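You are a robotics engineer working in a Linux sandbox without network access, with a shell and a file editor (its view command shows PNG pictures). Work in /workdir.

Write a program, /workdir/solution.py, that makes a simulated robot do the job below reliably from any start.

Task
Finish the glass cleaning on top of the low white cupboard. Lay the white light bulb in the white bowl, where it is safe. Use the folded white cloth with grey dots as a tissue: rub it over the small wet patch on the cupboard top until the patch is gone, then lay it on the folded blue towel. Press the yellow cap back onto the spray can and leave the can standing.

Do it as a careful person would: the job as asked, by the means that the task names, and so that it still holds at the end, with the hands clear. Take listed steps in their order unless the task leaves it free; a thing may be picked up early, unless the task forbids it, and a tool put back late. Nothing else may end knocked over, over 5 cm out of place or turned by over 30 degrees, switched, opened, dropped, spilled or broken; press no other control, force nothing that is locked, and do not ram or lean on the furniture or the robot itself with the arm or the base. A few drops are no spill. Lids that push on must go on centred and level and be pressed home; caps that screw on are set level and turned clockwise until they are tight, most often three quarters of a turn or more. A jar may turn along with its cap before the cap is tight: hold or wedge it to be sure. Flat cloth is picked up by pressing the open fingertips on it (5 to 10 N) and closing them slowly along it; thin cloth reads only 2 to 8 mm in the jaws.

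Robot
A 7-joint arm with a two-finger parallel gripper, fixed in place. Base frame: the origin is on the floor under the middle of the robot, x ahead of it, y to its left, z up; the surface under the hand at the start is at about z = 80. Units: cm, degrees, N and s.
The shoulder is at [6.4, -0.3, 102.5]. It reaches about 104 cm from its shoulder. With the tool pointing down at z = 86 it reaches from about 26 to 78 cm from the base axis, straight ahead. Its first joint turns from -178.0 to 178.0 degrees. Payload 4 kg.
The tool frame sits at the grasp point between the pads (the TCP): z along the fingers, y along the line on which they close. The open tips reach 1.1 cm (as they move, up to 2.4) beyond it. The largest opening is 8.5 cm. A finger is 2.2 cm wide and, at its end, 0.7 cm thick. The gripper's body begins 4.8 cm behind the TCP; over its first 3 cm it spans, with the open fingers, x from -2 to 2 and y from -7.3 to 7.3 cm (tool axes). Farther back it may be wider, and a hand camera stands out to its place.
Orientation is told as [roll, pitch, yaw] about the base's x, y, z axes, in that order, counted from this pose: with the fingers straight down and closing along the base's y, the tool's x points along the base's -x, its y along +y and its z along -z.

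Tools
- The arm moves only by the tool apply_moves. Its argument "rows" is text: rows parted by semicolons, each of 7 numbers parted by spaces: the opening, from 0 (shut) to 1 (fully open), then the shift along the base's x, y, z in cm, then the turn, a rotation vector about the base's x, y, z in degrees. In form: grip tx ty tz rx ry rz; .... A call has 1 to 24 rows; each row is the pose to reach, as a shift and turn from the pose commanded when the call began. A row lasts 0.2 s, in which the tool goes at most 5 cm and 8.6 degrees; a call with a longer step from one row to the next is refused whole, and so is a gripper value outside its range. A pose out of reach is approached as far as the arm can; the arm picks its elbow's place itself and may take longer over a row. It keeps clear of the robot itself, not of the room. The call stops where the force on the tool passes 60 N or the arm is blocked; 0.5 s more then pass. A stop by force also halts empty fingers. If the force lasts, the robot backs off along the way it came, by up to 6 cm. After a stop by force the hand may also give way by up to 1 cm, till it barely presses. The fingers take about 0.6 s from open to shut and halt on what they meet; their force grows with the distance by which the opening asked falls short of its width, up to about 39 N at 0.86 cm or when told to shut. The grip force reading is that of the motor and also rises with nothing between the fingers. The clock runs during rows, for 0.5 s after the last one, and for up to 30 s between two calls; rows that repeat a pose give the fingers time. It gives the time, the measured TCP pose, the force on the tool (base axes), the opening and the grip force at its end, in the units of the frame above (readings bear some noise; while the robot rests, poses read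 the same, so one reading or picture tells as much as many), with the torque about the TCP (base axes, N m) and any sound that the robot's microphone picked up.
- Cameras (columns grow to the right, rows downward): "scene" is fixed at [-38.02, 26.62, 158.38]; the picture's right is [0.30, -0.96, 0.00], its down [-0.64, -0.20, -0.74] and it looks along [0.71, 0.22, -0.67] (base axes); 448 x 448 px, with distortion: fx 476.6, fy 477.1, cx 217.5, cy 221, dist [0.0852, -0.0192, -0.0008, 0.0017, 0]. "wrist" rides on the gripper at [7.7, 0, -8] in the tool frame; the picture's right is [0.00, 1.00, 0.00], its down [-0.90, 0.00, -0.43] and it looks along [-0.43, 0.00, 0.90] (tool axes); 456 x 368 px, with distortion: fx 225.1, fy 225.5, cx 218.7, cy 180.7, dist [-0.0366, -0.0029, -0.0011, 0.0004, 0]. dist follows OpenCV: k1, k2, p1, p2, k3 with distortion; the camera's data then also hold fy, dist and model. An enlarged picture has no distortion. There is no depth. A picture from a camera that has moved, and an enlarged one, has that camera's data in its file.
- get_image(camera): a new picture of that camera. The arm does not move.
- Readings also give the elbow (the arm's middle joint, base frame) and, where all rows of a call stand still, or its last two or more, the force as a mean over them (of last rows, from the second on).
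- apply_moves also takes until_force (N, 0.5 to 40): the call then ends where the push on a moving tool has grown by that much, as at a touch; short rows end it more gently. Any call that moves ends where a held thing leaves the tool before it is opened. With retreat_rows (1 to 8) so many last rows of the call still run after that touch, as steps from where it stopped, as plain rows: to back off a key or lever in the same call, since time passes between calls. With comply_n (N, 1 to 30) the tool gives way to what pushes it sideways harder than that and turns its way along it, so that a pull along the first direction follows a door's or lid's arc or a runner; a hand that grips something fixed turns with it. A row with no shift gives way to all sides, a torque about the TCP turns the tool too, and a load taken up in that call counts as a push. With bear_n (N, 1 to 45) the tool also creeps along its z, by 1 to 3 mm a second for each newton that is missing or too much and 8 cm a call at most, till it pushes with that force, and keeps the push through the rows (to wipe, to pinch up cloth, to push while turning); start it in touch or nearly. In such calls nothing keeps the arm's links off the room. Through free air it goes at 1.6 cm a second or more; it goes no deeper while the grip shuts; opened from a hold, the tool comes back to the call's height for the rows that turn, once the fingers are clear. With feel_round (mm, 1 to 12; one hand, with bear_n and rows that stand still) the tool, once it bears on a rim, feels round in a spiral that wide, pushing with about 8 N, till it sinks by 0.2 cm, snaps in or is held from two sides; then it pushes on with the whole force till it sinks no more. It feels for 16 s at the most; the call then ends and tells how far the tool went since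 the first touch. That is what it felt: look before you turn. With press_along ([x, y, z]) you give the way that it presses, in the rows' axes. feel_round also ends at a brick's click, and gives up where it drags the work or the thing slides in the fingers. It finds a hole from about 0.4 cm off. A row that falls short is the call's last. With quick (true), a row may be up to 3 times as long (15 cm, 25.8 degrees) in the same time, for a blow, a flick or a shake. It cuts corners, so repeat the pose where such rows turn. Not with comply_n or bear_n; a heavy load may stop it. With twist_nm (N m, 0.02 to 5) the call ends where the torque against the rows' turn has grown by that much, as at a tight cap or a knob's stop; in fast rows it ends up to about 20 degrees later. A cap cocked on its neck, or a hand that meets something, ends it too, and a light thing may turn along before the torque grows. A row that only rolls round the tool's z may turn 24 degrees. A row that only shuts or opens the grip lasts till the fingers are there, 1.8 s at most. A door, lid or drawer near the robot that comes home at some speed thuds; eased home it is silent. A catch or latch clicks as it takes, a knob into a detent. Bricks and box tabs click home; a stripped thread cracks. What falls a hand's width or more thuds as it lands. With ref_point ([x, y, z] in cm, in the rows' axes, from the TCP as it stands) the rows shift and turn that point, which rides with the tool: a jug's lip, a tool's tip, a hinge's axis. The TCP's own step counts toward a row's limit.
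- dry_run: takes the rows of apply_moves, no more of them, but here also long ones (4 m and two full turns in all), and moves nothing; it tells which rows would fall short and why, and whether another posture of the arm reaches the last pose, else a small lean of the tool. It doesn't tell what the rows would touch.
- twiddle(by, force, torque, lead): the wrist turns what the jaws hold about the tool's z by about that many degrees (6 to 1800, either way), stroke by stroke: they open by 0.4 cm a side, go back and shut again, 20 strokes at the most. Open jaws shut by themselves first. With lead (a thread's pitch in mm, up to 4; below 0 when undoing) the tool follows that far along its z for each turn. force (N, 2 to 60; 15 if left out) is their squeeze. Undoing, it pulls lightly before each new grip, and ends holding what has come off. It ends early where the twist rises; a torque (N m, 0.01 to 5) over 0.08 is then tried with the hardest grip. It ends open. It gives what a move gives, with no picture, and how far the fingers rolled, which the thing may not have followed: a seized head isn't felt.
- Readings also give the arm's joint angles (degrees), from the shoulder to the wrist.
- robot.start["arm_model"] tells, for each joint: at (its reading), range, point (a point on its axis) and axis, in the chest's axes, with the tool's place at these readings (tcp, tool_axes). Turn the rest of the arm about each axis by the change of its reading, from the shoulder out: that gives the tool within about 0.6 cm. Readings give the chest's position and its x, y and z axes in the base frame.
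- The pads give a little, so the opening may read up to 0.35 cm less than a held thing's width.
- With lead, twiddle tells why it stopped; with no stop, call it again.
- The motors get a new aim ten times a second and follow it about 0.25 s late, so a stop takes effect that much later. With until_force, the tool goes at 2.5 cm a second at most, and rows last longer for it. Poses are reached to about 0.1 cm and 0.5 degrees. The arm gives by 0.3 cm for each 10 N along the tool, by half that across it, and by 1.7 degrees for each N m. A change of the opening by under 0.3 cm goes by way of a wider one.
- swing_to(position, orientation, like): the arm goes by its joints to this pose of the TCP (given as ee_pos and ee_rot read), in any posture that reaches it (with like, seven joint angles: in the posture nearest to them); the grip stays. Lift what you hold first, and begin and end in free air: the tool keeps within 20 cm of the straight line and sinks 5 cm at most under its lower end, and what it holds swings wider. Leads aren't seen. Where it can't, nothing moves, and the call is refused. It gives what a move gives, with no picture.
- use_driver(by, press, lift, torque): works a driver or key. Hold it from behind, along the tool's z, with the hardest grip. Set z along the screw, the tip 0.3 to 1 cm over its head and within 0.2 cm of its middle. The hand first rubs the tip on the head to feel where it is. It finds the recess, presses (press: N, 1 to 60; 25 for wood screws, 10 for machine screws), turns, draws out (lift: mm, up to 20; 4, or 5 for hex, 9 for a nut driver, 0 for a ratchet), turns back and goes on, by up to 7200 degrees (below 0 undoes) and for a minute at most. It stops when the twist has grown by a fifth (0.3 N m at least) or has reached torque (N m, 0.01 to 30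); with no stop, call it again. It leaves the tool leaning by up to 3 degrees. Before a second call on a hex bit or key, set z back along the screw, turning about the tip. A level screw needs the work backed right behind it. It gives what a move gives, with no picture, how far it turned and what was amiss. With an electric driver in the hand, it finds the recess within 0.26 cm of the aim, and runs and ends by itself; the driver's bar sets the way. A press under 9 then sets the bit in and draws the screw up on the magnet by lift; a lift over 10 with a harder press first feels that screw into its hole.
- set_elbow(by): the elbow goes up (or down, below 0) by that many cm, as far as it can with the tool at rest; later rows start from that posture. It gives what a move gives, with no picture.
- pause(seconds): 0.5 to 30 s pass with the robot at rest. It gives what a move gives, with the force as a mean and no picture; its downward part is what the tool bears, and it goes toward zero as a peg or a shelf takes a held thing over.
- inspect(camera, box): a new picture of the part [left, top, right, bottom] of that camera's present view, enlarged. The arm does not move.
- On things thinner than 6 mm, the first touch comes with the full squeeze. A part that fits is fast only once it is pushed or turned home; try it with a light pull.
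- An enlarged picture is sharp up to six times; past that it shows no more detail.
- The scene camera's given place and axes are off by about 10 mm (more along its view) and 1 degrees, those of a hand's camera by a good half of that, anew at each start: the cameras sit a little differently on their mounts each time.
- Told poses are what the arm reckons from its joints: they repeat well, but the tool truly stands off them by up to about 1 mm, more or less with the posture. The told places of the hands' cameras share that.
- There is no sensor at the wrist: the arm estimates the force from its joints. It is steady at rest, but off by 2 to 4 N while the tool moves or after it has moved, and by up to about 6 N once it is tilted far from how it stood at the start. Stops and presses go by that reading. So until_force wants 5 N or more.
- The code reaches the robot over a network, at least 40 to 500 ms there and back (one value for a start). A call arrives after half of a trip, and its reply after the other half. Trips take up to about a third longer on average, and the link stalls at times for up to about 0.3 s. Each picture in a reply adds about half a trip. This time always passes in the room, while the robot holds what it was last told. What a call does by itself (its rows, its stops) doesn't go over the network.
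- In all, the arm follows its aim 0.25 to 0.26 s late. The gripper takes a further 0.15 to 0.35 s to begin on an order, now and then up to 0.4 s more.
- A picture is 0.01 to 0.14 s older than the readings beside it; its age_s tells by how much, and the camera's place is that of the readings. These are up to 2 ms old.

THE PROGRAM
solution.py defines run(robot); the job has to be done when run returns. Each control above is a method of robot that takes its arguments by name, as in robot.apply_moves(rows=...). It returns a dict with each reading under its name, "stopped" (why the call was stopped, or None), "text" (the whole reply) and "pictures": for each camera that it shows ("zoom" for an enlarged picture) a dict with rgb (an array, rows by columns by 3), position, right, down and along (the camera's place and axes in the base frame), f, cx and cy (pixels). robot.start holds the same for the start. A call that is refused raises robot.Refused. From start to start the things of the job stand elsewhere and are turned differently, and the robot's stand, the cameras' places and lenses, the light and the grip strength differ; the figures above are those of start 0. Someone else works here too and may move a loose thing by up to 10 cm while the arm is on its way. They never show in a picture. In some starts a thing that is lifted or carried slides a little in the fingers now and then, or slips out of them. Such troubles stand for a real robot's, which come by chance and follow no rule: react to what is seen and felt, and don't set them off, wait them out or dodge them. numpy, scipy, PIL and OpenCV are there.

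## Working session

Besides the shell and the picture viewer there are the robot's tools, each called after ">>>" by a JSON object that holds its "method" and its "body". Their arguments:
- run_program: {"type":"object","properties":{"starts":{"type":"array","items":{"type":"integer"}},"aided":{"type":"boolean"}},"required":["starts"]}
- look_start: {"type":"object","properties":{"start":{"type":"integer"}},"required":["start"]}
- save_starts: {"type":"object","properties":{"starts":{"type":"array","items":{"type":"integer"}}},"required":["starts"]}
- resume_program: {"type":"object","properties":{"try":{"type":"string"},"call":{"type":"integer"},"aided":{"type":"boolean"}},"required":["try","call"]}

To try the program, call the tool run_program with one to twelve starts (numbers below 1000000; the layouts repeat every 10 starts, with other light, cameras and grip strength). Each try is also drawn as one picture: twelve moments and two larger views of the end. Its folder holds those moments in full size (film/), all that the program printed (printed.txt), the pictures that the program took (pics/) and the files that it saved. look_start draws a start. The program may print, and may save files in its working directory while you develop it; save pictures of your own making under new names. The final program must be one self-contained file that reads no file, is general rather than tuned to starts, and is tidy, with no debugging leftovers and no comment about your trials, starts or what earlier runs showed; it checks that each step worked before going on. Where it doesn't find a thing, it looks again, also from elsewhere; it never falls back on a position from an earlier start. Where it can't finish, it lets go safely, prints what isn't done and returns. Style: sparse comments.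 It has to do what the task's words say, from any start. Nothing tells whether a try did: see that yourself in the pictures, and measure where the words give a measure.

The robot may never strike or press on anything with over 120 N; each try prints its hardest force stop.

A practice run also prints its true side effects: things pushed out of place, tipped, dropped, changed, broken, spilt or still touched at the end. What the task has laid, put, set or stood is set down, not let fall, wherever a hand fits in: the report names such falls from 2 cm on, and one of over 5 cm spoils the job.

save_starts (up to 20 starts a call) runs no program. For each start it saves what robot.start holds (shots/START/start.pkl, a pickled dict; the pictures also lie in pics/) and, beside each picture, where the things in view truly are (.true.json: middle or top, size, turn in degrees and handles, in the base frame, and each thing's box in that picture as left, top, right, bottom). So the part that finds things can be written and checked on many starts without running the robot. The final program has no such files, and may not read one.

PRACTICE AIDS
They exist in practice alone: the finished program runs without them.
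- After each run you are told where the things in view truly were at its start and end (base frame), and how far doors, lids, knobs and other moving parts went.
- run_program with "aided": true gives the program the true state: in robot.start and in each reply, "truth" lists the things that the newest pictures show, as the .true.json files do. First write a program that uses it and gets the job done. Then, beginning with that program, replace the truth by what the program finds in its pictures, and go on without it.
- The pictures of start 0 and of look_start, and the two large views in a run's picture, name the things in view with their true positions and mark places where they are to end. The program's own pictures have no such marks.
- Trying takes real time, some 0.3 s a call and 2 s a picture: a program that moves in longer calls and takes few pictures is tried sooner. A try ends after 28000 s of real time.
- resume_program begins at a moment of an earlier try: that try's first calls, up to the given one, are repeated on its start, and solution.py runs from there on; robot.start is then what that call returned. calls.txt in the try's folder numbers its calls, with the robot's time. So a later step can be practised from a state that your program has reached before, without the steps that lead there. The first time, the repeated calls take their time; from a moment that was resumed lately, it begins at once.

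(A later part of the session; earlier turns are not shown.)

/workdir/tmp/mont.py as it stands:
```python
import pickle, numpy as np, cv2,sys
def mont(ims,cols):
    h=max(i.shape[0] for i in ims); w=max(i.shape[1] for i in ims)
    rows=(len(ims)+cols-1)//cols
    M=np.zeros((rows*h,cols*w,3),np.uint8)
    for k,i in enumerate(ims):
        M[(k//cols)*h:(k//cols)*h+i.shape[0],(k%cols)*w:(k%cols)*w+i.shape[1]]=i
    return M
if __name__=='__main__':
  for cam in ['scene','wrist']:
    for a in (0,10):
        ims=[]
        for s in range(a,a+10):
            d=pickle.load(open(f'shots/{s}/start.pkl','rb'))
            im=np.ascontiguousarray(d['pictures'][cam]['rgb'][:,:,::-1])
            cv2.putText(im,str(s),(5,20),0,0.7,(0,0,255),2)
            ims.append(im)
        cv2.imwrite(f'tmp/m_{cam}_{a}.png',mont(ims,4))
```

View /workdir/runs/002_start0/film.png

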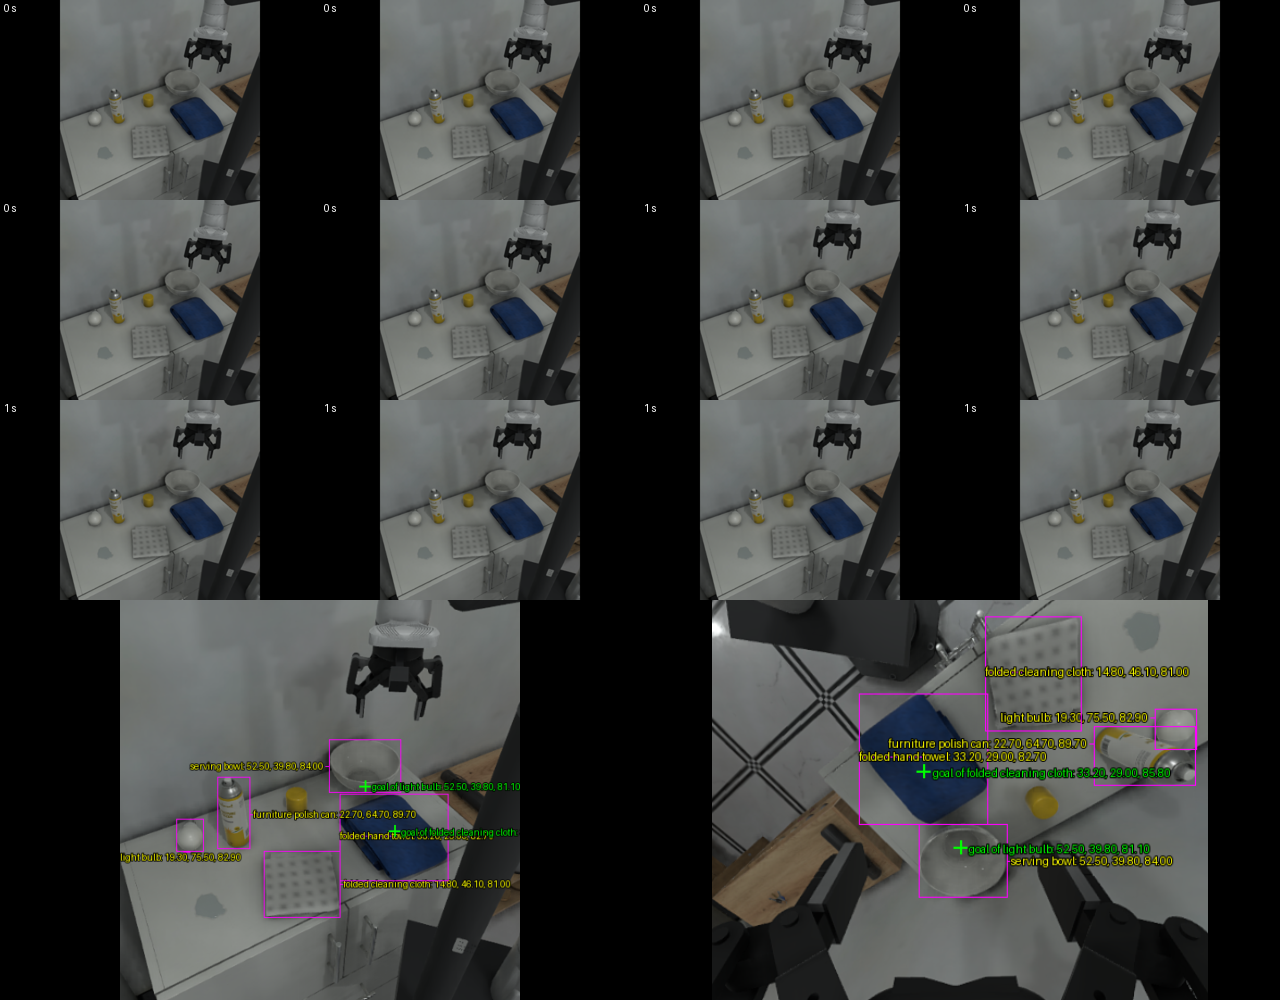

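```bash
cd /workdir; mkdir -p dev; cat > dev/core0.py <<'E'
import numpy as np, cv2, time, pickle
from scipy.spatial.transform import Rotation as Rot
DOWN = np.diag([-1.0, 1.0, -1.0])
def unit(v):
    v=np.asarray(v,float); return v/np.linalg.norm(v)
def heading(a):
    return np.array([np.cos(np.radians(a)), np.sin(np.radians(a)), 0.0])
def leaning(az, tilt, spin=0.0):
    base = Rot.from_euler('z', az+180, degrees=True).as_matrix() @ DOWN
    lean = Rot.from_rotvec(-np.radians(tilt)*heading(az+90)).as_matrix()
    return lean @ base @ Rot.from_euler('z', spin, degrees=True).as_matrix()
class Arm:
    def __init__(s, robot):
        s.robot=robot; s.grip=1.0; s.log=[]; s.take(robot.start); s.sync()
    def take(s, r):
        if 'ee_pos' in r:
            s.last=r; s.pos=np.array(r['ee_pos']); s.rot=Rot.from_euler('xyz', r['ee_rot'], degrees=True).as_matrix()@DOWN
        return r
    def sync(s):
        s.cp=s.pos.copy(); s.cr=s.rot.copy()
    def go(s, p=None, R=None, grip=None, step=4.5, turn=8.0, hold=0, **kw):
        p=s.cp if p is None else np.asarray(p,float); R=s.cr if R is None else R
        if grip is not None: s.grip=grip
        while True:
            rv=Rot.from_matrix(R@s.cr.T).as_rotvec(degrees=True); d=p-s.cp
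            n=max(1,int(np.ceil(max(np.linalg.norm(d)/step,np.linalg.norm(rv)/turn))))
            m=min(n,24-hold)
            ks=list(range(1,m+1))+[m]*(hold if m==n else 0)
            rows='; '.join(' '.join('%.3f'%v for v in [s.grip,*(d*k/n),*(rv*k/n)]) for k in ks)
            r=s.take(s.robot.apply_moves(rows=rows, **kw))
            s.cp=s.cp+d*m/n; s.cr=Rot.from_rotvec(rv*m/n,degrees=True).as_matrix()@s.cr
            if r['stopped'] or np.linalg.norm(s.cp-s.pos)>1.0 or kw:
                print('  !',r['stopped'],s.cp.round(2),s.pos); s.sync(); return r
            if m==n: return r
    def show(s,tag=''):
        r=s.last
        print(tag,r['clock'],r['ee_pos'],r['ee_rot'],'F',r['wrist_force'],'M',r['moment'],'w',r['gripper_width'],r['grip_force'],'q',r['joint angles'],r['stopped'],{k:v for k,v in r.items() if k not in ('stopped', 'text', 'clock', 'ee_pos', 'ee_rot', 'wrist_force', 'moment', 'gripper_width', 'grip_force', 'joint angles', 'elbow', 'chest position', 'chest axes', 'truth', 'pictures', 'arm_model',"joints allow a turn about the tool's z of")})
    def shot(s,cam='wrist',box=None,tag=''):
        r=s.robot.get_image(camera=cam) if box is None else s.robot.inspect(camera=cam,box=[int(v) for v in box])
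        pic=list(r['pictures'].values())[0]
        s.log.append(dict(tag=tag,pic=pic,pos=s.pos,rot=s.rot,truth=r.get('truth'),w=s.last['gripper_width']))
        return pic
    def save(s):
        pickle.dump(dict(start=s.robot.start,log=s.log),open('log.pkl','wb'))
def truth(r,name):
    return [t for t in r['truth'] if name in t['name']][0]
def project(pic,P):
    d=np.asarray(P,float)-pic['position']; z=d@pic['along']; x=d@pic['right']/z; y=d@pic['down']/z
    if 'dist' in pic:
        k1,k2,p1,p2,k3=pic['dist']; r2=x*x+y*y; k=1+r2*(k1+r2*(k2+r2*k3))
        x,y=x*k+2*p1*x*y+p2*(r2+2*x*x),y*k+p1*(r2+2*y*y)+2*p2*x*y
    return np.stack([pic['cx']+pic['f']*x,pic['cy']+pic.get('fy',pic['f'])*y],-1)
def boxat(pic,P,half):
    u,v=project(pic,P); h,w=pic['rgb'].shape[:2]
    u=np.clip(u,half,w-half); v=np.clip(v,half,h-half)
    return [u-half,v-half,u+half,v+half]
CAM=np.array([7.7,0,-8.0])
E
cat > dev/e1.py <<'E'
def run(robot):
    a=Arm(robot); st=robot.start
    tw=np.array(truth(st,'towel')['centre']); bu=np.array(truth(st,'bulb')['centre']); sh=np.array([6.4,-0.3,0])
    cl=np.array(truth(st,'cloth')['centre']); can=np.array(truth(st,'can')['centre'])
    az=lambda p: np.degrees(np.arctan2(p[1]-sh[1],p[0]-sh[0]))
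    a0=az(a.pos)
    def view(azm,r,z,tilt):
        R=leaning(azm,tilt); c=sh+r*heading(azm)+[0,0,z]
        return c-R@CAM,R
    p,R=view(a0,42,130,35)
    # turn in the direction that brings the last joint to zero
    q7=st['joint angles'][6]
    Rm=Rot.from_euler('z',-q7/2,degrees=True).as_matrix()@a.cr
    a.go((a.pos+p)/2,Rm); a.show('mid')
    a.go(p,R); a.show('up')
    A=[az(tw)-5,az(cl),az(bu)+3]
    if abs(a0-A[0])>abs(a0-A[2]): A=A[::-1]
    for k,azm in enumerate(A):
        p,R=view(azm,45,130,35)
        a.go(p,R,hold=1); a.show('view')
        pic=a.shot(tag='survey')
    a.shot('scene',tag='scene')
    p,R=view(az(cl),45,130,35)
    a.go(p,R,grip=0,hold=3); pic=a.shot(tag='shut')
    print({k:(v if k!='rgb' else v.shape) for k,v in a.shot(box=boxat(pic,can,70),tag='can').items()})
    a.shot(box=boxat(pic,bu,40),tag='bulb')
    a.shot(box=boxat(pic,cl,60),tag='cloth')
    a.save()
E
cat dev/core0.py dev/e1.py > solution.py
```

```text
(no output)
```

>>> {"method": "run_program", "body": {"starts": [0,9], "aided": true}}

```text
start 0: the program ran to its end; ended at 11 s after 14 calls; force stops 0; side effects: none; picture: runs/003_start0/film.png
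truly, at the start (base frame, cm): light bulb middle [19.3, 75.5, 82.9], turned -150.0 degrees; serving bowl middle [52.5, 39.8, 84.0], turned -135.0 degrees; folded cleaning cloth middle [14.8, 46.1, 81.0], turned 112.0 degrees; folded hand towel middle [33.2, 29.0, 82.7], turned -135.0 degrees; furniture polish can middle [22.7, 64.7, 89.7], turned -100.0 degrees; lid middle [37.5, 54.5, 82.6], turned -135.0 degrees
truly, at the end (base frame, cm): light bulb middle [19.3, 75.5, 82.9], turned -150.0 degrees; serving bowl middle [52.5, 39.8, 84.0], turned -135.0 degrees; folded cleaning cloth middle [14.8, 46.1, 81.0], turned 112.0 degrees; folded hand towel middle [33.2, 29.0, 82.7], turned -135.0 degrees; furniture polish can middle [22.7, 64.7, 89.7], turned -100.0 degrees; lid middle [37.5, 54.5, 82.6], turned -135.0 degrees
mid 2.2 [26.27, 31.18, 117.84] [-0.2, -0.1, -61.8] F [-1.0, 0.3, -0.6] M [0.07, -0.12, 0.2] w 8.53 0.1 q [58.4, 8.5, 2.0, 73.0, -0.3, 98.8, 61.7] None {}
up 4.5 [27.85, 33.79, 119.04] [-0.2, 35.2, -122.5] F [-2.1, -0.5, -0.6] M [0.22, -0.37, -0.18] w 8.53 0.1 q [54.6, -12.4, -1.2, 101.0, -1.7, 56.2, 2.2] None {}
view 5.9 [38.36, 28.91, 119.01] [0.1, 34.9, -137.4] F [-1.2, 0.4, -1.0] M [-0.01, -0.14, -0.01] w 8.53 0.0 q [47.2, -8.0, 5.0, 97.6, 0.6, 55.5, 0.4] None {}
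view 8.3 [14.02, 42.29, 119.01] [0.0, 34.9, -100.2] F [-0.8, -0.8, -1.2] M [0.26, -0.23, -0.05] w 8.53 0.2 q [61.3, -8.3, -14.1, 97.4, -5.1, 55.9, 5.4] None {}
view 9.4 [11.42, 42.72, 119.01] [0.0, 34.9, -96.8] F [0.1, 0.6, -1.1] M [0.09, -0.07, 0.18] w 8.53 0.1 q [62.6, -8.3, -15.8, 97.4, -5.7, 55.8, 6.0] None {}
{'position': array([ 14.46,  43.98, 129.99]), 'right': array([ 9.839e-01, -1.791e-01,  9.000e-04]), 'down': array([-0.1765, -0.9702, -0.1662]), 'along': array([ 0.0307,  0.1633, -0.9861]), 'f': 586.7, 'cx': 168.3, 'cy': 392.4, 'age_s': 0.094, 'rgb': (373, 456, 3)}

start 9: the program ran to its end; ended at 15 s after 14 calls; force stops 0; side effects: none; picture: runs/003_start9/film.png
truly, at the start (base frame, cm): light bulb middle [75.1, 50.2, 82.9], turned 56.0 degrees; serving bowl middle [70.3, -9.0, 84.0], turned 180.0 degrees; folded cleaning cloth middle [50.6, 23.0, 81.0], turned -83.0 degrees; folded hand towel middle [49.0, -3.0, 82.7], turned 180.0 degrees; furniture polish can middle [68.5, 29.4, 89.7], turned 79.0 degrees
truly, at the end (base frame, cm): light bulb middle [75.1, 50.2, 82.9], turned 56.0 degrees; serving bowl middle [70.3, -9.0, 84.0], turned 180.0 degrees; folded cleaning cloth middle [50.6, 23.0, 81.0], turned -83.0 degrees; folded hand towel middle [49.0, -3.0, 82.7], turned 180.0 degrees; furniture polish can middle [68.5, 29.4, 89.7], turned 79.0 degrees; lid middle [70.0, 12.0, 82.6], turned 180.0 degrees
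mid 2.2 [21.95, 33.83, 114.83] [0.1, 0.0, -57.8] F [0.8, -2.0, 1.1] M [0.22, 0.09, -0.05] w 8.51 0.1 q [66.7, 8.1, 2.5, 78.8, -0.3, 93.0, 58.0] None {}
up 4.7 [23.07, 36.38, 119.02] [-0.1, 34.9, -114.4] F [0.5, -1.6, -0.5] M [0.33, -0.03, 0.09] w 8.51 0.0 q [63.2, -12.3, -0.4, 100.8, -1.5, 56.6, 2.4] None {}
view 6.6 [39.91, 27.1, 119.03] [-0.3, 35.0, -140.9] F [-1.9, 0.3, 2.5] M [-0.14, -0.19, -0.06] w 8.51 0.1 q [50.1, -8.4, 10.2, 97.8, 1.8, 55.4, -0.9] None {}
view 8.2 [44.67, 19.84, 118.98] [-0.2, 35.0, -152.4] F [-0.6, -1.4, 0.7] M [0.29, -0.17, 0.06] w 8.51 0.1 q [44.3, -8.6, 14.7, 97.9, 3.4, 55.3, -2.4] None {}
view 10.8 [49.16, -6.86, 118.96] [-0.1, 35.2, 171.2] F [0.2, -0.7, 0.8] M [-0.05, 0.0, 0.11] w 8.51 0.0 q [28.8, -10.1, 30.8, 98.3, 10.0, 55.6, -8.7] None {}
{'position': array([ 46.14,  20.78, 129.97]), 'right': array([ 0.4661, -0.8847,  0.0053]), 'down': array([-0.8721, -0.4605, -0.1654]), 'along': array([ 0.1489,  0.0725, -0.9862]), 'f': 585.6, 'cx': 192.4, 'cy': 415.8, 'age_s': 0.018, 'rgb': (373, 456, 3)}
```

```bash
cd /workdir; ls runs/003_start0 runs/003_start0/pics; cat > tmp/ml.py <<'E'
import sys,pickle,numpy as np,cv2
sys.path.insert(0,'/workdir/tmp')
from mont import mont
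# usage: ml.py out cols run:idx,idx ...
out=sys.argv[1]; cols=int(sys.argv[2]); ims=[]
for a in sys.argv[3:]:
    run,_,idx=a.partition(':')
    L=pickle.load(open(f'/workdir/runs/{run}/log.pkl','rb'))['log']
    sel=range(len(L)) if not idx else [j for i in idx.split(',') for j in ([int(i)] if i.lstrip('-').isdigit() else [k for k,l in enumerate(L) if l['tag']==i])]
    for i in sel:
        im=np.ascontiguousarray(L[i]['pic']['rgb'][:,:,::-1])
        im=np.clip(im*1.35,0,255).astype(np.uint8)
        cv2.putText(im,f"{run.split('start')[-1]}:{i} {L[i]['tag']}",(5,16),0,0.5,(0,0,255),1)
        ims.append(im)
cv2.imwrite(out,mont(ims,cols))
E
python3 tmp/ml.py tmp/a.png 4 003_start0 003_start9
```

```text
runs/003_start0:
calls.txt
film
film.png
log.pkl
pics
printed.txt
solution.py

runs/003_start0/pics:
000_scene.json
000_scene.png
000_wrist.json
000_wrist.png
005_wrist.json
005_wrist.png
007_wrist.json
007_wrist.png
009_wrist.json
009_wrist.png
010_scene.json
010_scene.png
012_wrist.json
012_wrist.png
013_zoom.json
013_zoom.png
014_zoom.json
014_zoom.png
015_zoom.json
015_zoom.png
```

View /workdir/tmp/a.png

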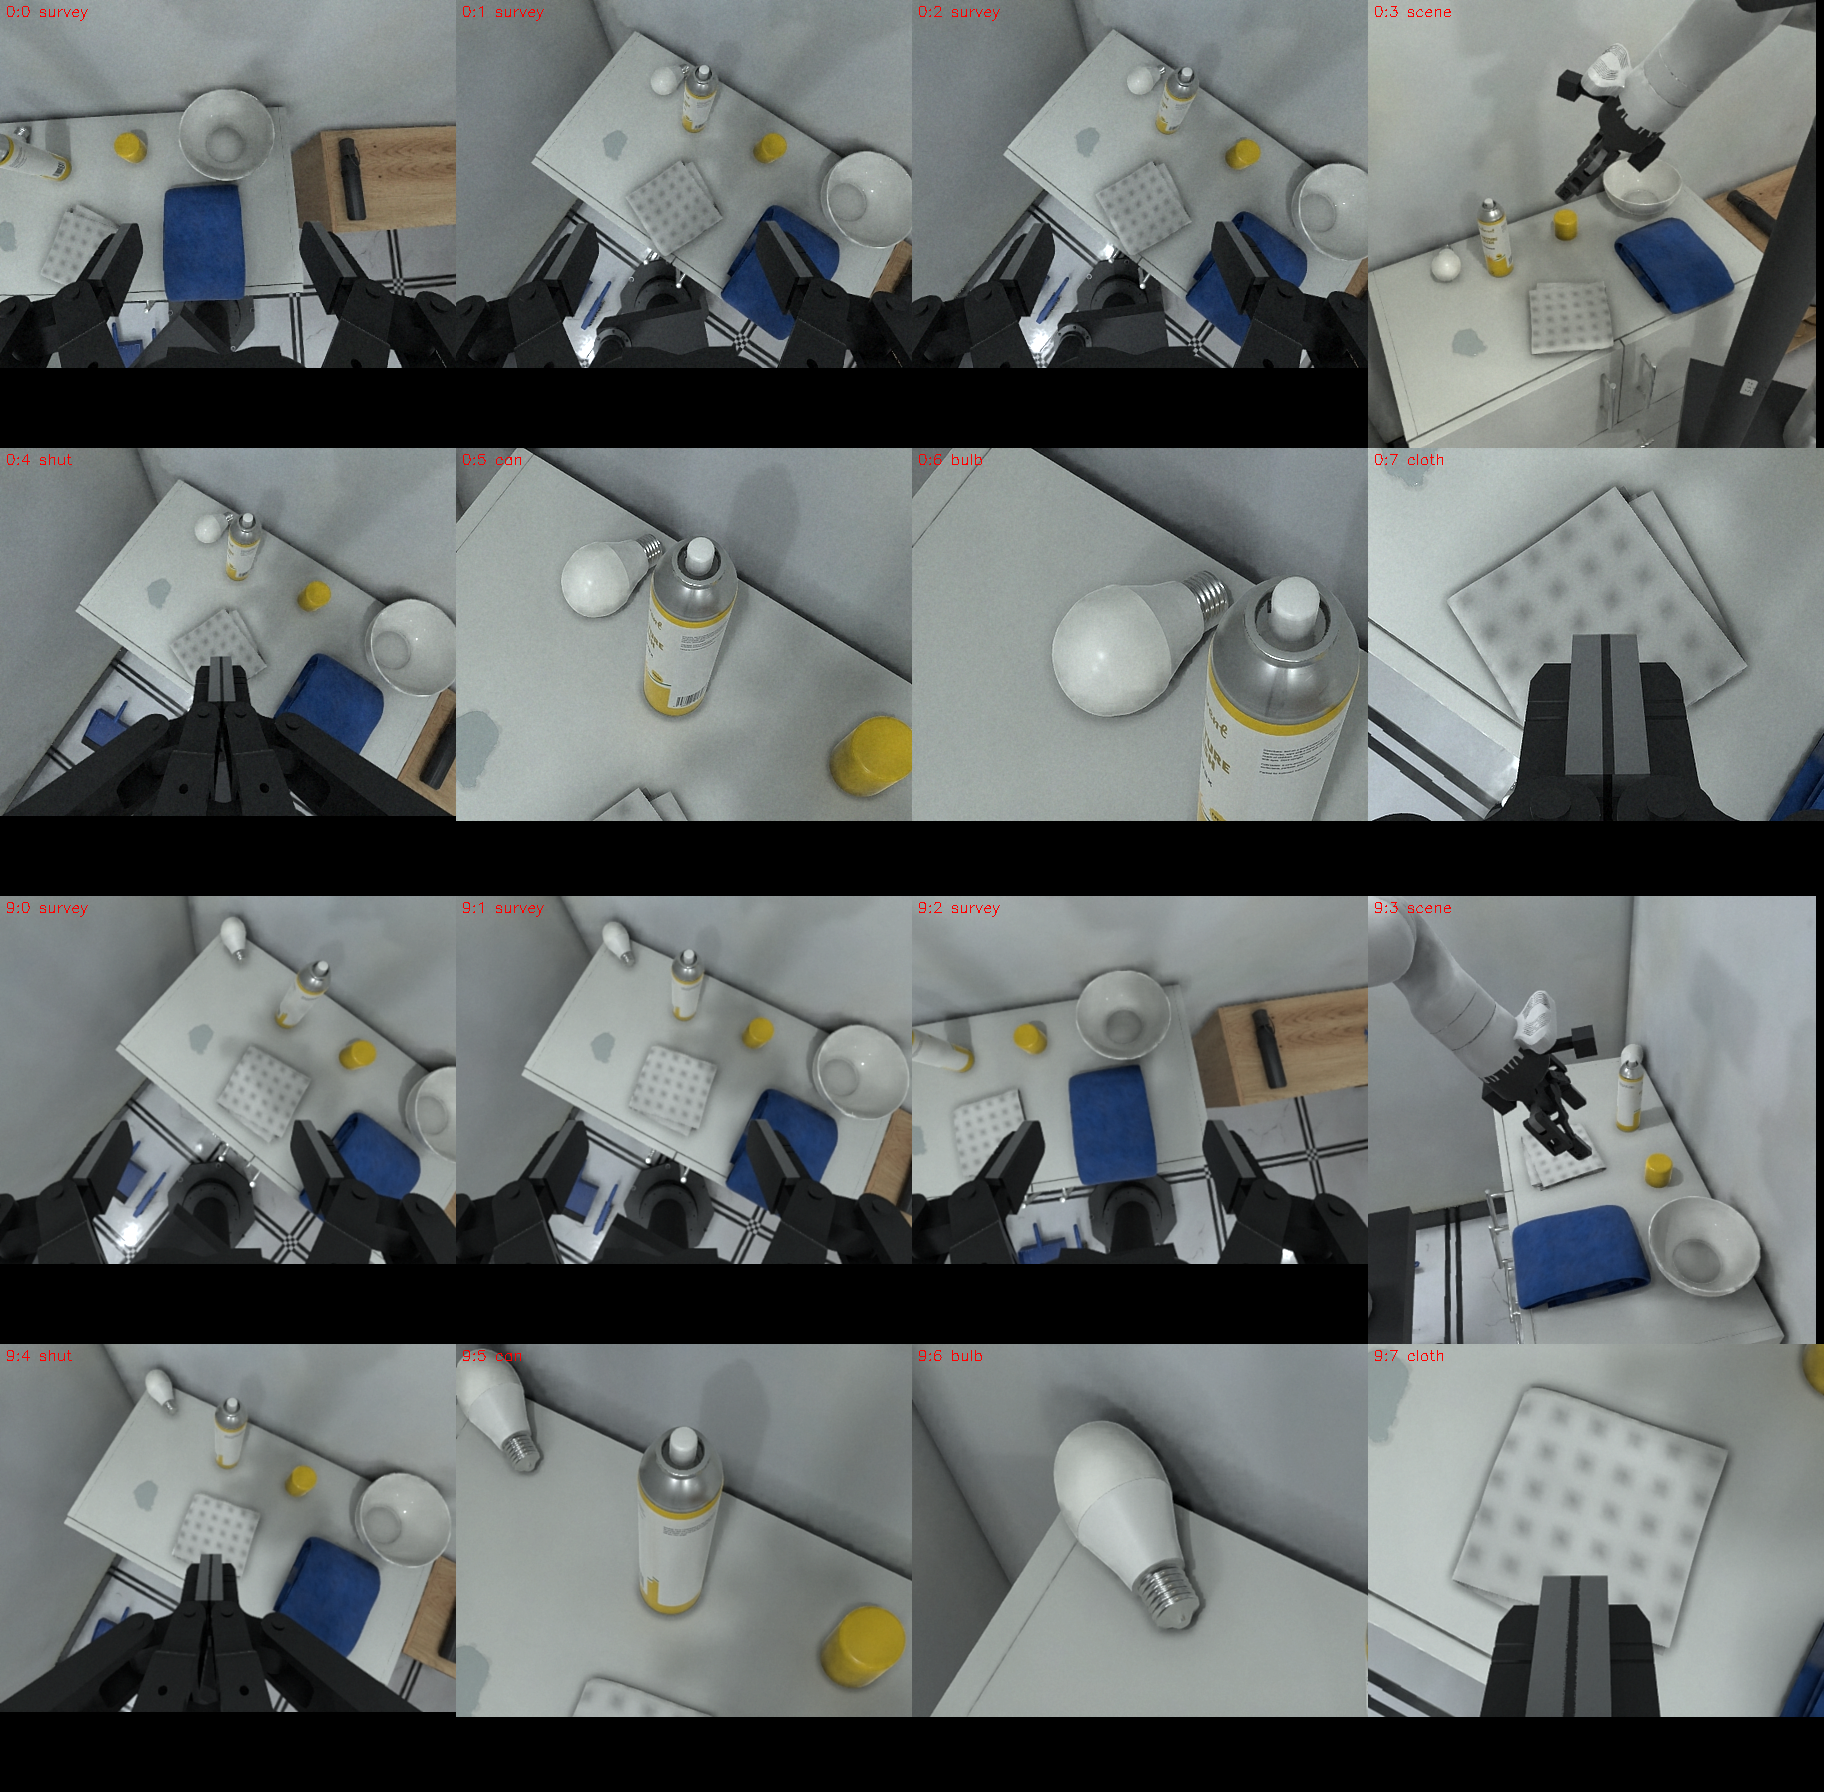

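```bash
cd /workdir; cat > tmp/rect.py <<'E'
import sys,pickle,numpy as np,cv2
sys.path.insert(0,'/workdir/dev'); sys.path.insert(0,'/workdir/tmp')
from core0 import *
from mont import mont
def rect(pic,z,ang,u0,u1,v0,v1,s=8):
    U=heading(ang); V=heading(ang+90)
    vv,uu=np.meshgrid(np.arange(v1,v0,-1/s),np.arange(u1,u0,-1/s))
    P=uu[...,None]*U+vv[...,None]*V+[0,0,z]
    m=project(pic,P).astype(np.float32)
    im=cv2.remap(pic['rgb'][:,:,::-1].copy(),m[...,0],m[...,1],cv2.INTER_CUBIC)
    im=np.clip(im*1.4,0,255).astype(np.uint8)
    for u in range(int(u0),int(u1),10): cv2.line(im,(0,int((u1-u)*s)),(12,int((u1-u)*s)),(0,0,255)); cv2.putText(im,str(u),(14,int((u1-u)*s)+4),0,0.4,(0,0,255))
    for v in range(int(v0),int(v1),10): cv2.line(im,(int((v1-v)*s),0),(int((v1-v)*s),12),(0,0,255)); cv2.putText(im,str(v),(int((v1-v)*s)-8,24),0,0.4,(0,0,255))
    return im
if __name__=='__main__':
    ims=[]
    for run,ang in (('003_start0',45),('003_start9',0)):
        L=pickle.load(open(f'runs/{run}/log.pkl','rb'))['log']
        for i in (0,2): ims.append(rect(L[i]['pic'],80,ang,20,90,-40,70))
    cv2.imwrite('tmp/a.png',mont(ims,2))
E
python3 tmp/rect.py
```

```text
(no output)
```

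View /workdir/tmp/a.png

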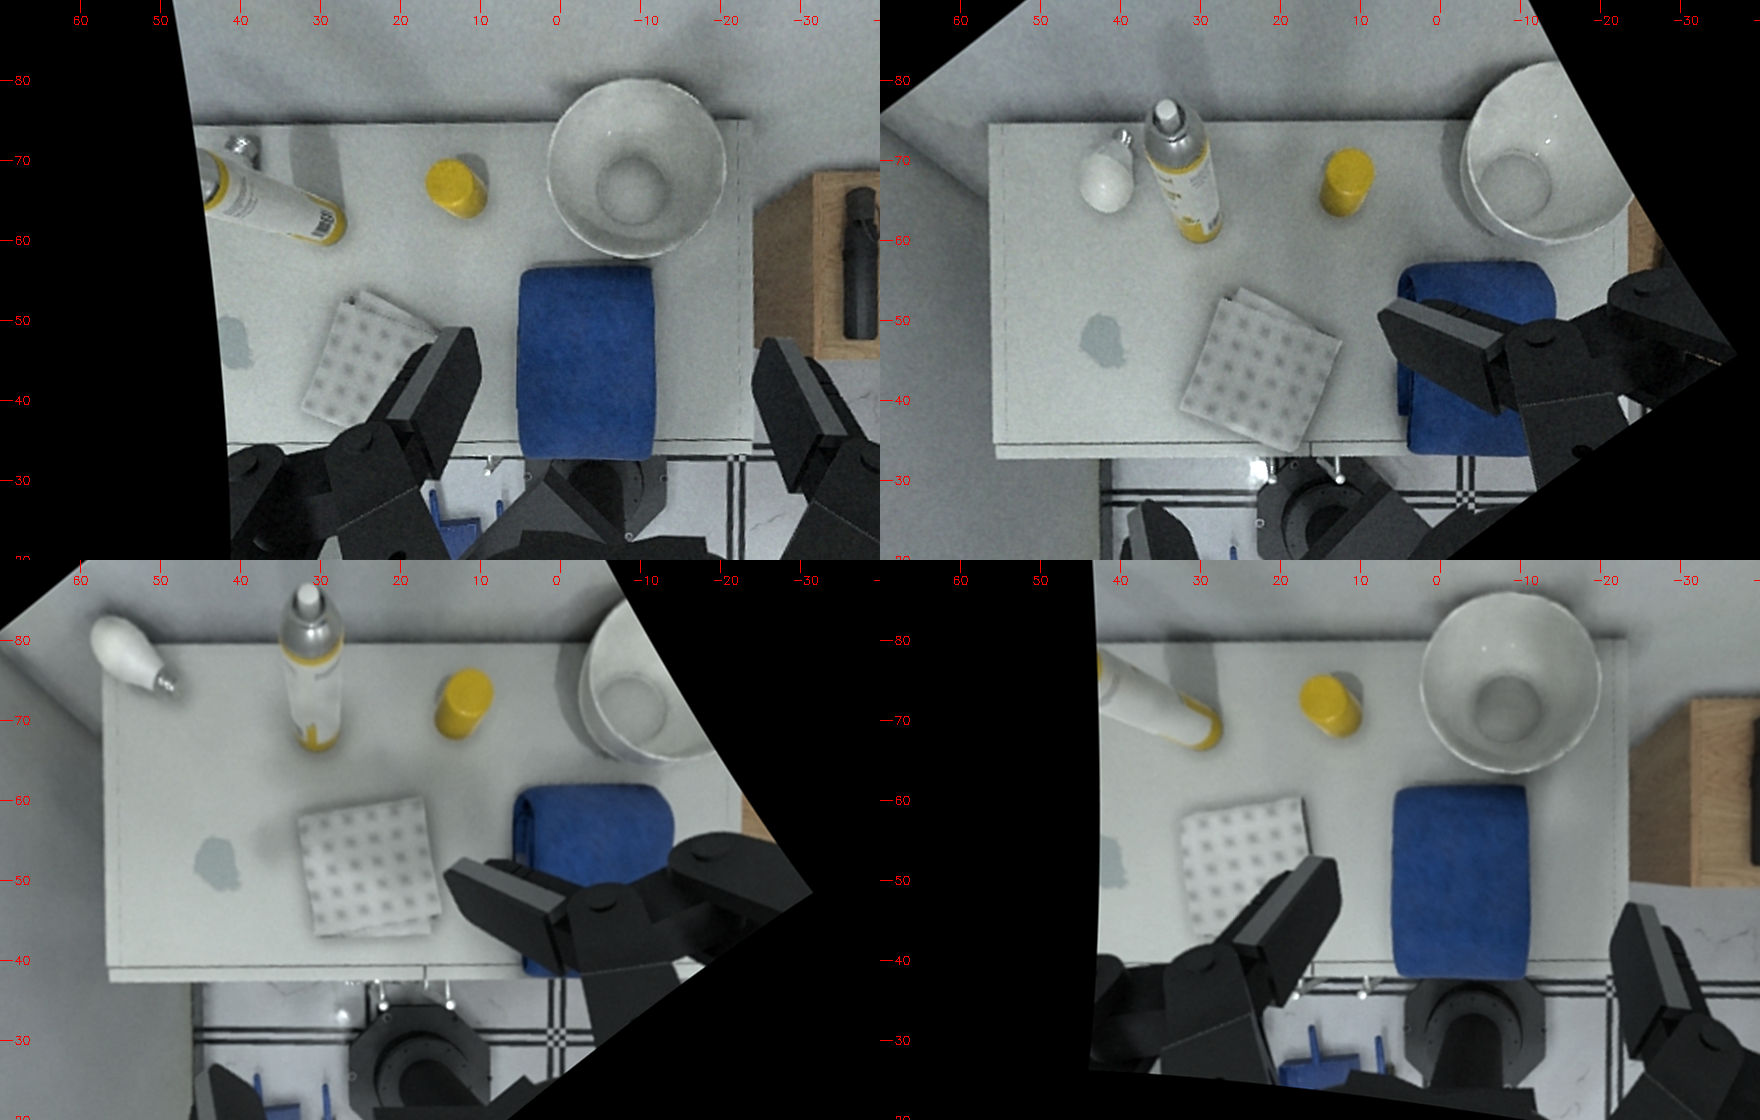

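```bash
cd /workdir; cat > dev/e2.py <<'E'
def run(robot):
    a=Arm(robot); st=robot.start; sc=st['pictures']['scene']
    P=np.array([30,40,104.0])
    d=P-sc['position']; azc=np.degrees(np.arctan2(d[1],d[0]))
    for spin,grip in ((0,1),(0,0.0),(90,1),(90,0.8),(90,0.65),(90,0)):
        R=Rot.from_euler('z',azc-spin,degrees=True).as_matrix()@DOWN
        # lean so that the camera sees the hand square on
        R=Rot.from_rotvec(np.radians(25)*heading(azc+90)).as_matrix()@R
        a.go(P,R,grip=grip,hold=5); a.show()
        a.shot('scene',boxat(sc,a.pos-a.rot[:,2]*10,95),tag='hand')
    a.save()
E
cat dev/core0.py dev/e2.py > solution.py
```

```text
(no output)
```

>>> {"method": "run_program", "body": {"starts": [6], "aided": true}}

```text
start 6: the program ran to its end; ended at 18 s after 12 calls; force stops 0; side effects: none; picture: runs/004_start6/film.png
truly, at the start (base frame, cm): light bulb middle [16.5, 78.2, 82.9], turned 62.0 degrees; serving bowl middle [56.1, 43.4, 84.0], turned -135.0 degrees; folded cleaning cloth middle [22.1, 52.3, 81.0], turned 96.0 degrees; folded hand towel middle [36.8, 32.5, 82.7], turned -135.0 degrees; furniture polish can middle [30.2, 72.3, 89.7], turned 78.0 degrees; lid middle [41.0, 58.0, 82.6], turned -135.0 degrees
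truly, at the end (base frame, cm): light bulb middle [16.5, 78.2, 82.9], turned 62.0 degrees; serving bowl middle [56.1, 43.4, 84.0], turned -135.0 degrees; folded cleaning cloth middle [22.1, 52.3, 81.0], turned 96.0 degrees; folded hand towel middle [36.8, 32.5, 82.7], turned -135.0 degrees; furniture polish can middle [30.2, 72.3, 89.7], turned 78.0 degrees; lid middle [41.0, 58.0, 82.6], turned -135.0 degrees; right low cupboard door middle [29.6, 24.2, 64.0], turned to 0.0 degrees (shut 0.0, open 108.0)
truly, parts that move: right low cupboard door turns from 0 (shut) to 108 (open) degrees: 0 at the start, 0 to 0 on the way, 0 at the end
 2.4 [30.02, 39.95, 104.04] [-0.2, 24.7, -6.7] F [0.2, 0.0, 0.3] M [0.13, -0.06, -0.25] w 8.51 0.2 q [43.9, 32.5, -4.1, 68.4, -17.6, 94.1, 126.7] None {'mean force': [0.03, 0.19, 0.35]}
 5.3 [30.02, 39.94, 104.04] [-0.2, 24.7, -6.7] F [0.0, -0.1, 0.5] M [0.15, -0.09, -0.25] w 0.0 30.1 q [43.9, 32.5, -4.1, 68.4, -17.6, 94.1, 126.7] None {'mean force': [0.11, -0.03, 0.53]}
 9.7 [29.98, 40.0, 104.02] [-24.9, -0.1, -96.6] F [0.0, -0.3, 0.3] M [0.08, -0.03, -0.22] w 8.51 0.0 q [55.1, 32.6, 16.5, 69.1, -26.7, 97.1, 44.4] None {'mean force': [0.12, -0.29, 0.42]}
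 12.3 [29.98, 40.0, 104.03] [-24.9, -0.1, -96.6] F [-0.3, -0.3, 0.3] M [0.07, -0.07, -0.23] w 6.8 0.1 q [55.1, 32.5, 16.5, 69.1, -26.7, 97.1, 44.4] None {'mean force': [-0.07, -0.2, 0.28]}
 14.8 [29.98, 40.0, 104.03] [-24.9, -0.1, -96.6] F [-0.5, 0.1, 0.4] M [0.04, -0.12, -0.21] w 5.51 0.1 q [55.1, 32.5, 16.5, 69.1, -26.7, 97.1, 44.4] None {'mean force': [-0.35, -0.01, 0.35]}
 17.7 [29.98, 40.0, 104.03] [-24.9, -0.1, -96.6] F [-0.2, 0.0, 0.3] M [0.08, -0.08, -0.21] w 0.0 30.1 q [55.1, 32.5, 16.5, 69.1, -26.7, 97.1, 44.4] None {'mean force': [-0.33, 0.07, 0.33]}
```

```bash
cd /workdir; cat > tmp/hand.py <<'E'
import sys,pickle,numpy as np,cv2
sys.path.insert(0,'/workdir/dev'); sys.path.insert(0,'/workdir/tmp')
from core0 import *
from mont import mont
L=pickle.load(open('runs/004_start6/log.pkl','rb'))['log']
ims=[];s=18
for l in L:
    pic=l['pic']; R=l['rot']; d=unit(l['pos']-pic['position'])
    k=0 if abs(d@R[:,0])<abs(d@R[:,1]) else 1
    aa,zz=np.meshgrid(np.arange(-13,13,1/s),np.arange(-26,4,1/s))
    P=l['pos']+aa[...,None]*R[:,k]+zz[...,None]*R[:,2]
    m=project(pic,P).astype(np.float32)
    im=cv2.remap(pic['rgb'][:,:,::-1].copy(),m[...,0],m[...,1],cv2.INTER_CUBIC)
    im=(255*(im/200.).clip(0,1)**0.6).astype(np.uint8)
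    for a in range(-12,13,2):
        for z in range(-26,4,2): cv2.circle(im,(int((a+13)*s),int((z+26)*s)),1,(0,0,255),-1)
        cv2.putText(im,str(a),(int((a+13)*s)-8,im.shape[0]-5),0,0.4,(0,0,255))
    for z in range(-24,4,2): cv2.putText(im,str(z),(0,int((z+26)*s)+4),0,0.4,(0,0,255))
    cv2.putText(im,'xy'[k]+' w=%.1f'%l['w'],(30,20),0,0.6,(0,0,255)); print(d@R)
    ims.append(im)
cv2.imwrite('tmp/a.png',mont(ims,3))
E
python3 tmp/hand.py
```

```text
[-0.94871936  0.00126228  0.31611702]
[-0.9487223   0.00114725  0.31610867]
[6.00631264e-04 9.49651052e-01 3.13308983e-01]
[6.00476692e-04 9.49677521e-01 3.13228744e-01]
[6.00476692e-04 9.49677521e-01 3.13228744e-01]
[6.00476692e-04 9.49677521e-01 3.13228744e-01]
```

View /workdir/tmp/a.png

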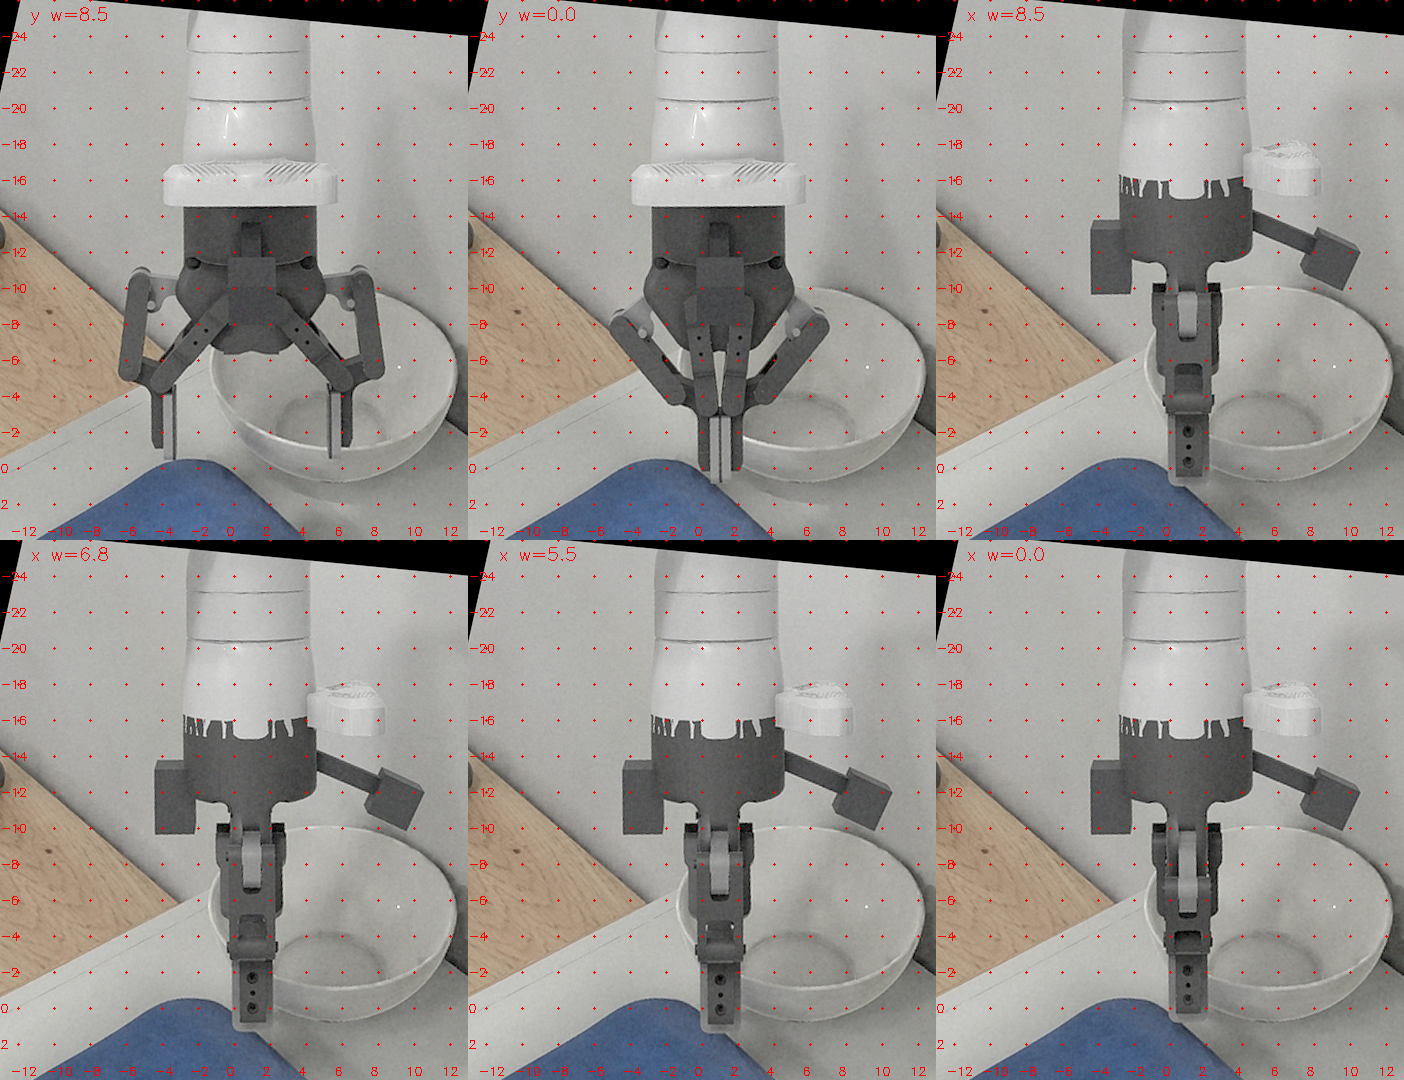

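```bash
cd /workdir; cat > dev/e3.py <<'E'
def rows(a,seq,**kw):
    txt='; '.join(' '.join('%.3f'%v for v in [g,*d,0,0,0]) for g,d in seq)
    r=a.take(a.robot.apply_moves(rows=txt,**kw)); a.grip=seq[-1][0]; a.sync(); return r
def run(robot):
    a=Arm(robot); st=robot.start; sc=st['pictures']['scene']
    tw=np.array(truth(st,'towel')['centre']); sh=np.array([6.4,-0.3,0])
    cl=np.array(truth(st,'cloth')['centre']); cy=truth(st,'cloth')['yaw']
    az=lambda p: np.degrees(np.arctan2(p[1]-sh[1],p[0]-sh[0]))
    look=lambda tag: a.shot('scene',boxat(sc,a.pos-[0,0,3],80),tag=tag)
    R=leaning(112,0)
    a.go([*cl[:2],108],leaning(az(cl)+90,0))
    a.go([*cl[:2],90],R); a.shot(tag='pre')
    a.go([*cl[:2],84.5],R); a.show('above')
    rows(a,[(1,(0,0,0))]*5,bear_n=7); a.show('bear'); look('bear')
    rows(a,[(1-(k+1)/20,(0,0,0)) for k in range(20)]+[(0,(0,0,0))]*2,bear_n=7); a.show('closed'); look('closed'); a.shot(tag='closed')
    a.go(a.cp+[0,0,12],step=2); a.show('lift'); look('lift'); a.shot(tag='lift')
    P=np.array([3.9,63.3,0])
    a.go(P+[0,0,a.cp[2]],step=3); 
    a.go(P+[0,0,86],step=2); a.show('over');look('over')
    rows(a,[(0,(0,0,0))]*5,bear_n=8); a.show('bear'); look('bear')
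    rows(a,[(0,(2.5*np.sin(k*np.pi/6),2.5*np.sin(k*np.pi/12),0)) for k in range(1,25)],bear_n=8); a.show('rub'); look('rub')
    a.go(a.cp+[0,0,14],step=2); a.show('lift'); look('lift')
    a.go([*tw[:2],a.cp[2]+3],step=3); a.show('tw'); look('tw')
    a.shot('scene',boxat(sc,P+[0,0,80],50),tag='patch')
    a.go([*tw[:2],90],step=2); a.show('tw'); look('down')
    rows(a,[(0,(0,0,0))]*5,bear_n=4); a.show('bear'); look('bear')
    rows(a,[((k+1)/8,(0,0,0)) for k in range(8)]); a.show('open')
    a.go(a.cp+[0,0,14],step=2); a.show('lift'); look('end'); a.shot(tag='end')
    a.save()
E
cat dev/core0.py dev/e3.py > solution.py
```

```text
(no output)
```

>>> {"method": "run_program", "body": {"starts": [0], "aided": true}}

```text
start 0: the program ran to its end; ended at 49 s after 32 calls; force stops 0; side effects: none; picture: runs/005_start0/film.png
truly, at the start (base frame, cm): light bulb middle [19.3, 75.5, 82.9], turned -150.0 degrees; serving bowl middle [52.5, 39.8, 84.0], turned -135.0 degrees; folded cleaning cloth middle [14.8, 46.1, 81.0], turned 112.0 degrees; folded hand towel middle [33.2, 29.0, 82.7], turned -135.0 degrees; furniture polish can middle [22.7, 64.7, 89.7], turned -100.0 degrees; lid middle [37.5, 54.5, 82.6], turned -135.0 degrees
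truly, at the end (base frame, cm): light bulb middle [19.3, 75.5, 82.9], turned -150.0 degrees; serving bowl middle [52.5, 39.8, 84.0], turned -135.0 degrees; folded cleaning cloth middle [15.1, 46.2, 81.0], turned 112.0 degrees; folded hand towel middle [33.2, 29.0, 82.7], turned -135.0 degrees; furniture polish can middle [22.7, 64.7, 89.7], turned -100.0 degrees; lid middle [37.5, 54.5, 82.6], turned -135.0 degrees; right low cupboard door middle [26.1, 20.7, 64.0], turned to 0.0 degrees (shut 0.0, open 108.0)
truly, parts that move: left low cupboard door turns from 0 (shut) to 108 (open) degrees: 0 at the start, 0 to 0 on the way, 0 at the end; right low cupboard door turns from 0 (shut) to 108 (open) degrees: 0 at the start, 0 to 0 on the way, 0 at the end
above 6.3 [14.82, 46.11, 84.54] [0.1, -0.1, -68.1] F [-0.2, -0.7, -0.9] M [0.12, -0.07, 0.19] w 8.53 0.1 q [81.8, 34.8, 4.2, 98.5, -3.1, 46.9, 35.6] None {}
bear 7.8 [14.85, 46.19, 83.05] [0.1, 0.0, -68.1] F [-1.3, 1.5, 4.6] M [-0.26, -0.24, 0.12] w 8.53 1.3 q [81.6, 36.3, 3.9, 99.1, -3.2, 44.7, 35.7] None {'mean force': [-0.86, 0.6, 0.82]}
closed 21.9 [14.81, 46.22, 84.37] [0.1, 0.2, -67.9] F [-2.2, 1.2, 6.1] M [-0.04, -0.19, 0.18] w 0.0 0.0 q [81.2, 34.9, 3.4, 98.6, -2.7, 46.4, 35.6] None {'mean force': [-1.64, 0.48, 7.73]}
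  ! stopped in row 3: the held thing left the tool; the commanded pose is now the measured one [14.81 46.22 96.37] [14.86 46.2  85.64]
lift 23.1 [14.86, 46.2, 85.64] [0.2, 0.3, -67.9] F [-2.1, 1.9, 3.1] M [-0.05, -0.38, -0.03] w 0.0 31.5 q [80.8, 33.7, 2.8, 98.0, -2.2, 48.1, 35.1] stopped in row 3: the held thing left the tool; the commanded pose is now the measured one {'stopped in row 3': 'the held thing left the tool; the commanded pose is now the measured one'}
over 26.1 [3.82, 63.13, 85.81] [0.0, 0.1, -67.9] F [-0.8, 0.5, -1.4] M [-0.16, -0.19, 0.08] w 0.0 31.2 q [93.4, 53.1, 3.7, 57.4, -3.2, 69.6, 22.0] None {}
bear 27.7 [3.84, 63.1, 83.93] [-0.1, 0.0, -67.9] F [-1.9, 0.3, 1.7] M [-0.11, -0.21, 0.3] w 0.0 31.7 q [93.3, 54.3, 3.5, 58.5, -3.1, 67.4, 22.0] None {'mean force': [-1.35, 0.19, 0.38]}
rub 33.2 [3.33, 63.13, 82.35] [-0.4, 0.1, -67.8] F [-5.0, -4.5, 6.0] M [0.06, -0.27, 0.01] w 0.0 31.2 q [92.9, 55.3, 1.8, 59.3, -2.0, 65.5, 21.2] None {}
lift 35.3 [3.81, 63.11, 95.86] [0.0, 0.1, -67.9] F [-2.3, -0.6, -1.0] M [0.25, -0.37, 0.17] w 0.0 31.3 q [92.3, 49.1, 1.2, 46.7, -0.9, 84.1, 20.7] None {}
tw 39.1 [33.72, 28.98, 98.88] [0.0, 0.2, -67.9] F [-1.3, 0.3, 0.0] M [-0.01, -0.18, 0.11] w 0.0 31.2 q [52.2, 15.8, 8.1, 99.0, -2.6, 65.4, 68.7] None {}
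tw 40.9 [33.73, 29.05, 89.45] [-0.1, 0.0, -67.9] F [-1.7, -0.6, -1.6] M [0.11, -0.22, 0.24] w 0.0 31.1 q [50.9, 23.1, 6.4, 108.2, -3.4, 48.9, 69.3] None {}
bear 42.6 [33.71, 28.99, 88.5] [-0.1, 0.0, -67.9] F [-0.5, -0.5, -0.2] M [0.23, 0.09, 0.27] w 0.0 31.6 q [50.7, 24.0, 6.2, 109.2, -3.5, 47.1, 69.4] None {'mean force': [-0.64, 0.54, -0.68]}
open 46.8 [33.71, 28.99, 88.5] [-0.1, 0.0, -67.9] F [-0.1, -0.1, -0.3] M [0.08, 0.09, 0.24] w 8.47 0.1 q [50.7, 24.0, 6.2, 109.2, -3.5, 47.1, 69.4] None {'mean force': [-0.04, -0.24, 0.04]}
lift 48.8 [33.71, 28.93, 102.44] [0.0, 0.0, -67.9] F [-0.6, 0.0, -1.5] M [0.07, -0.18, 0.27] w 8.47 0.0 q [50.1, 14.0, 5.3, 94.4, -1.4, 71.6, 67.5] None {}
```

```bash
cd /workdir; python3 tmp/ml.py tmp/a.png 3 005_start0:0,1,2,3,4,5
```

```text
(no output)
```

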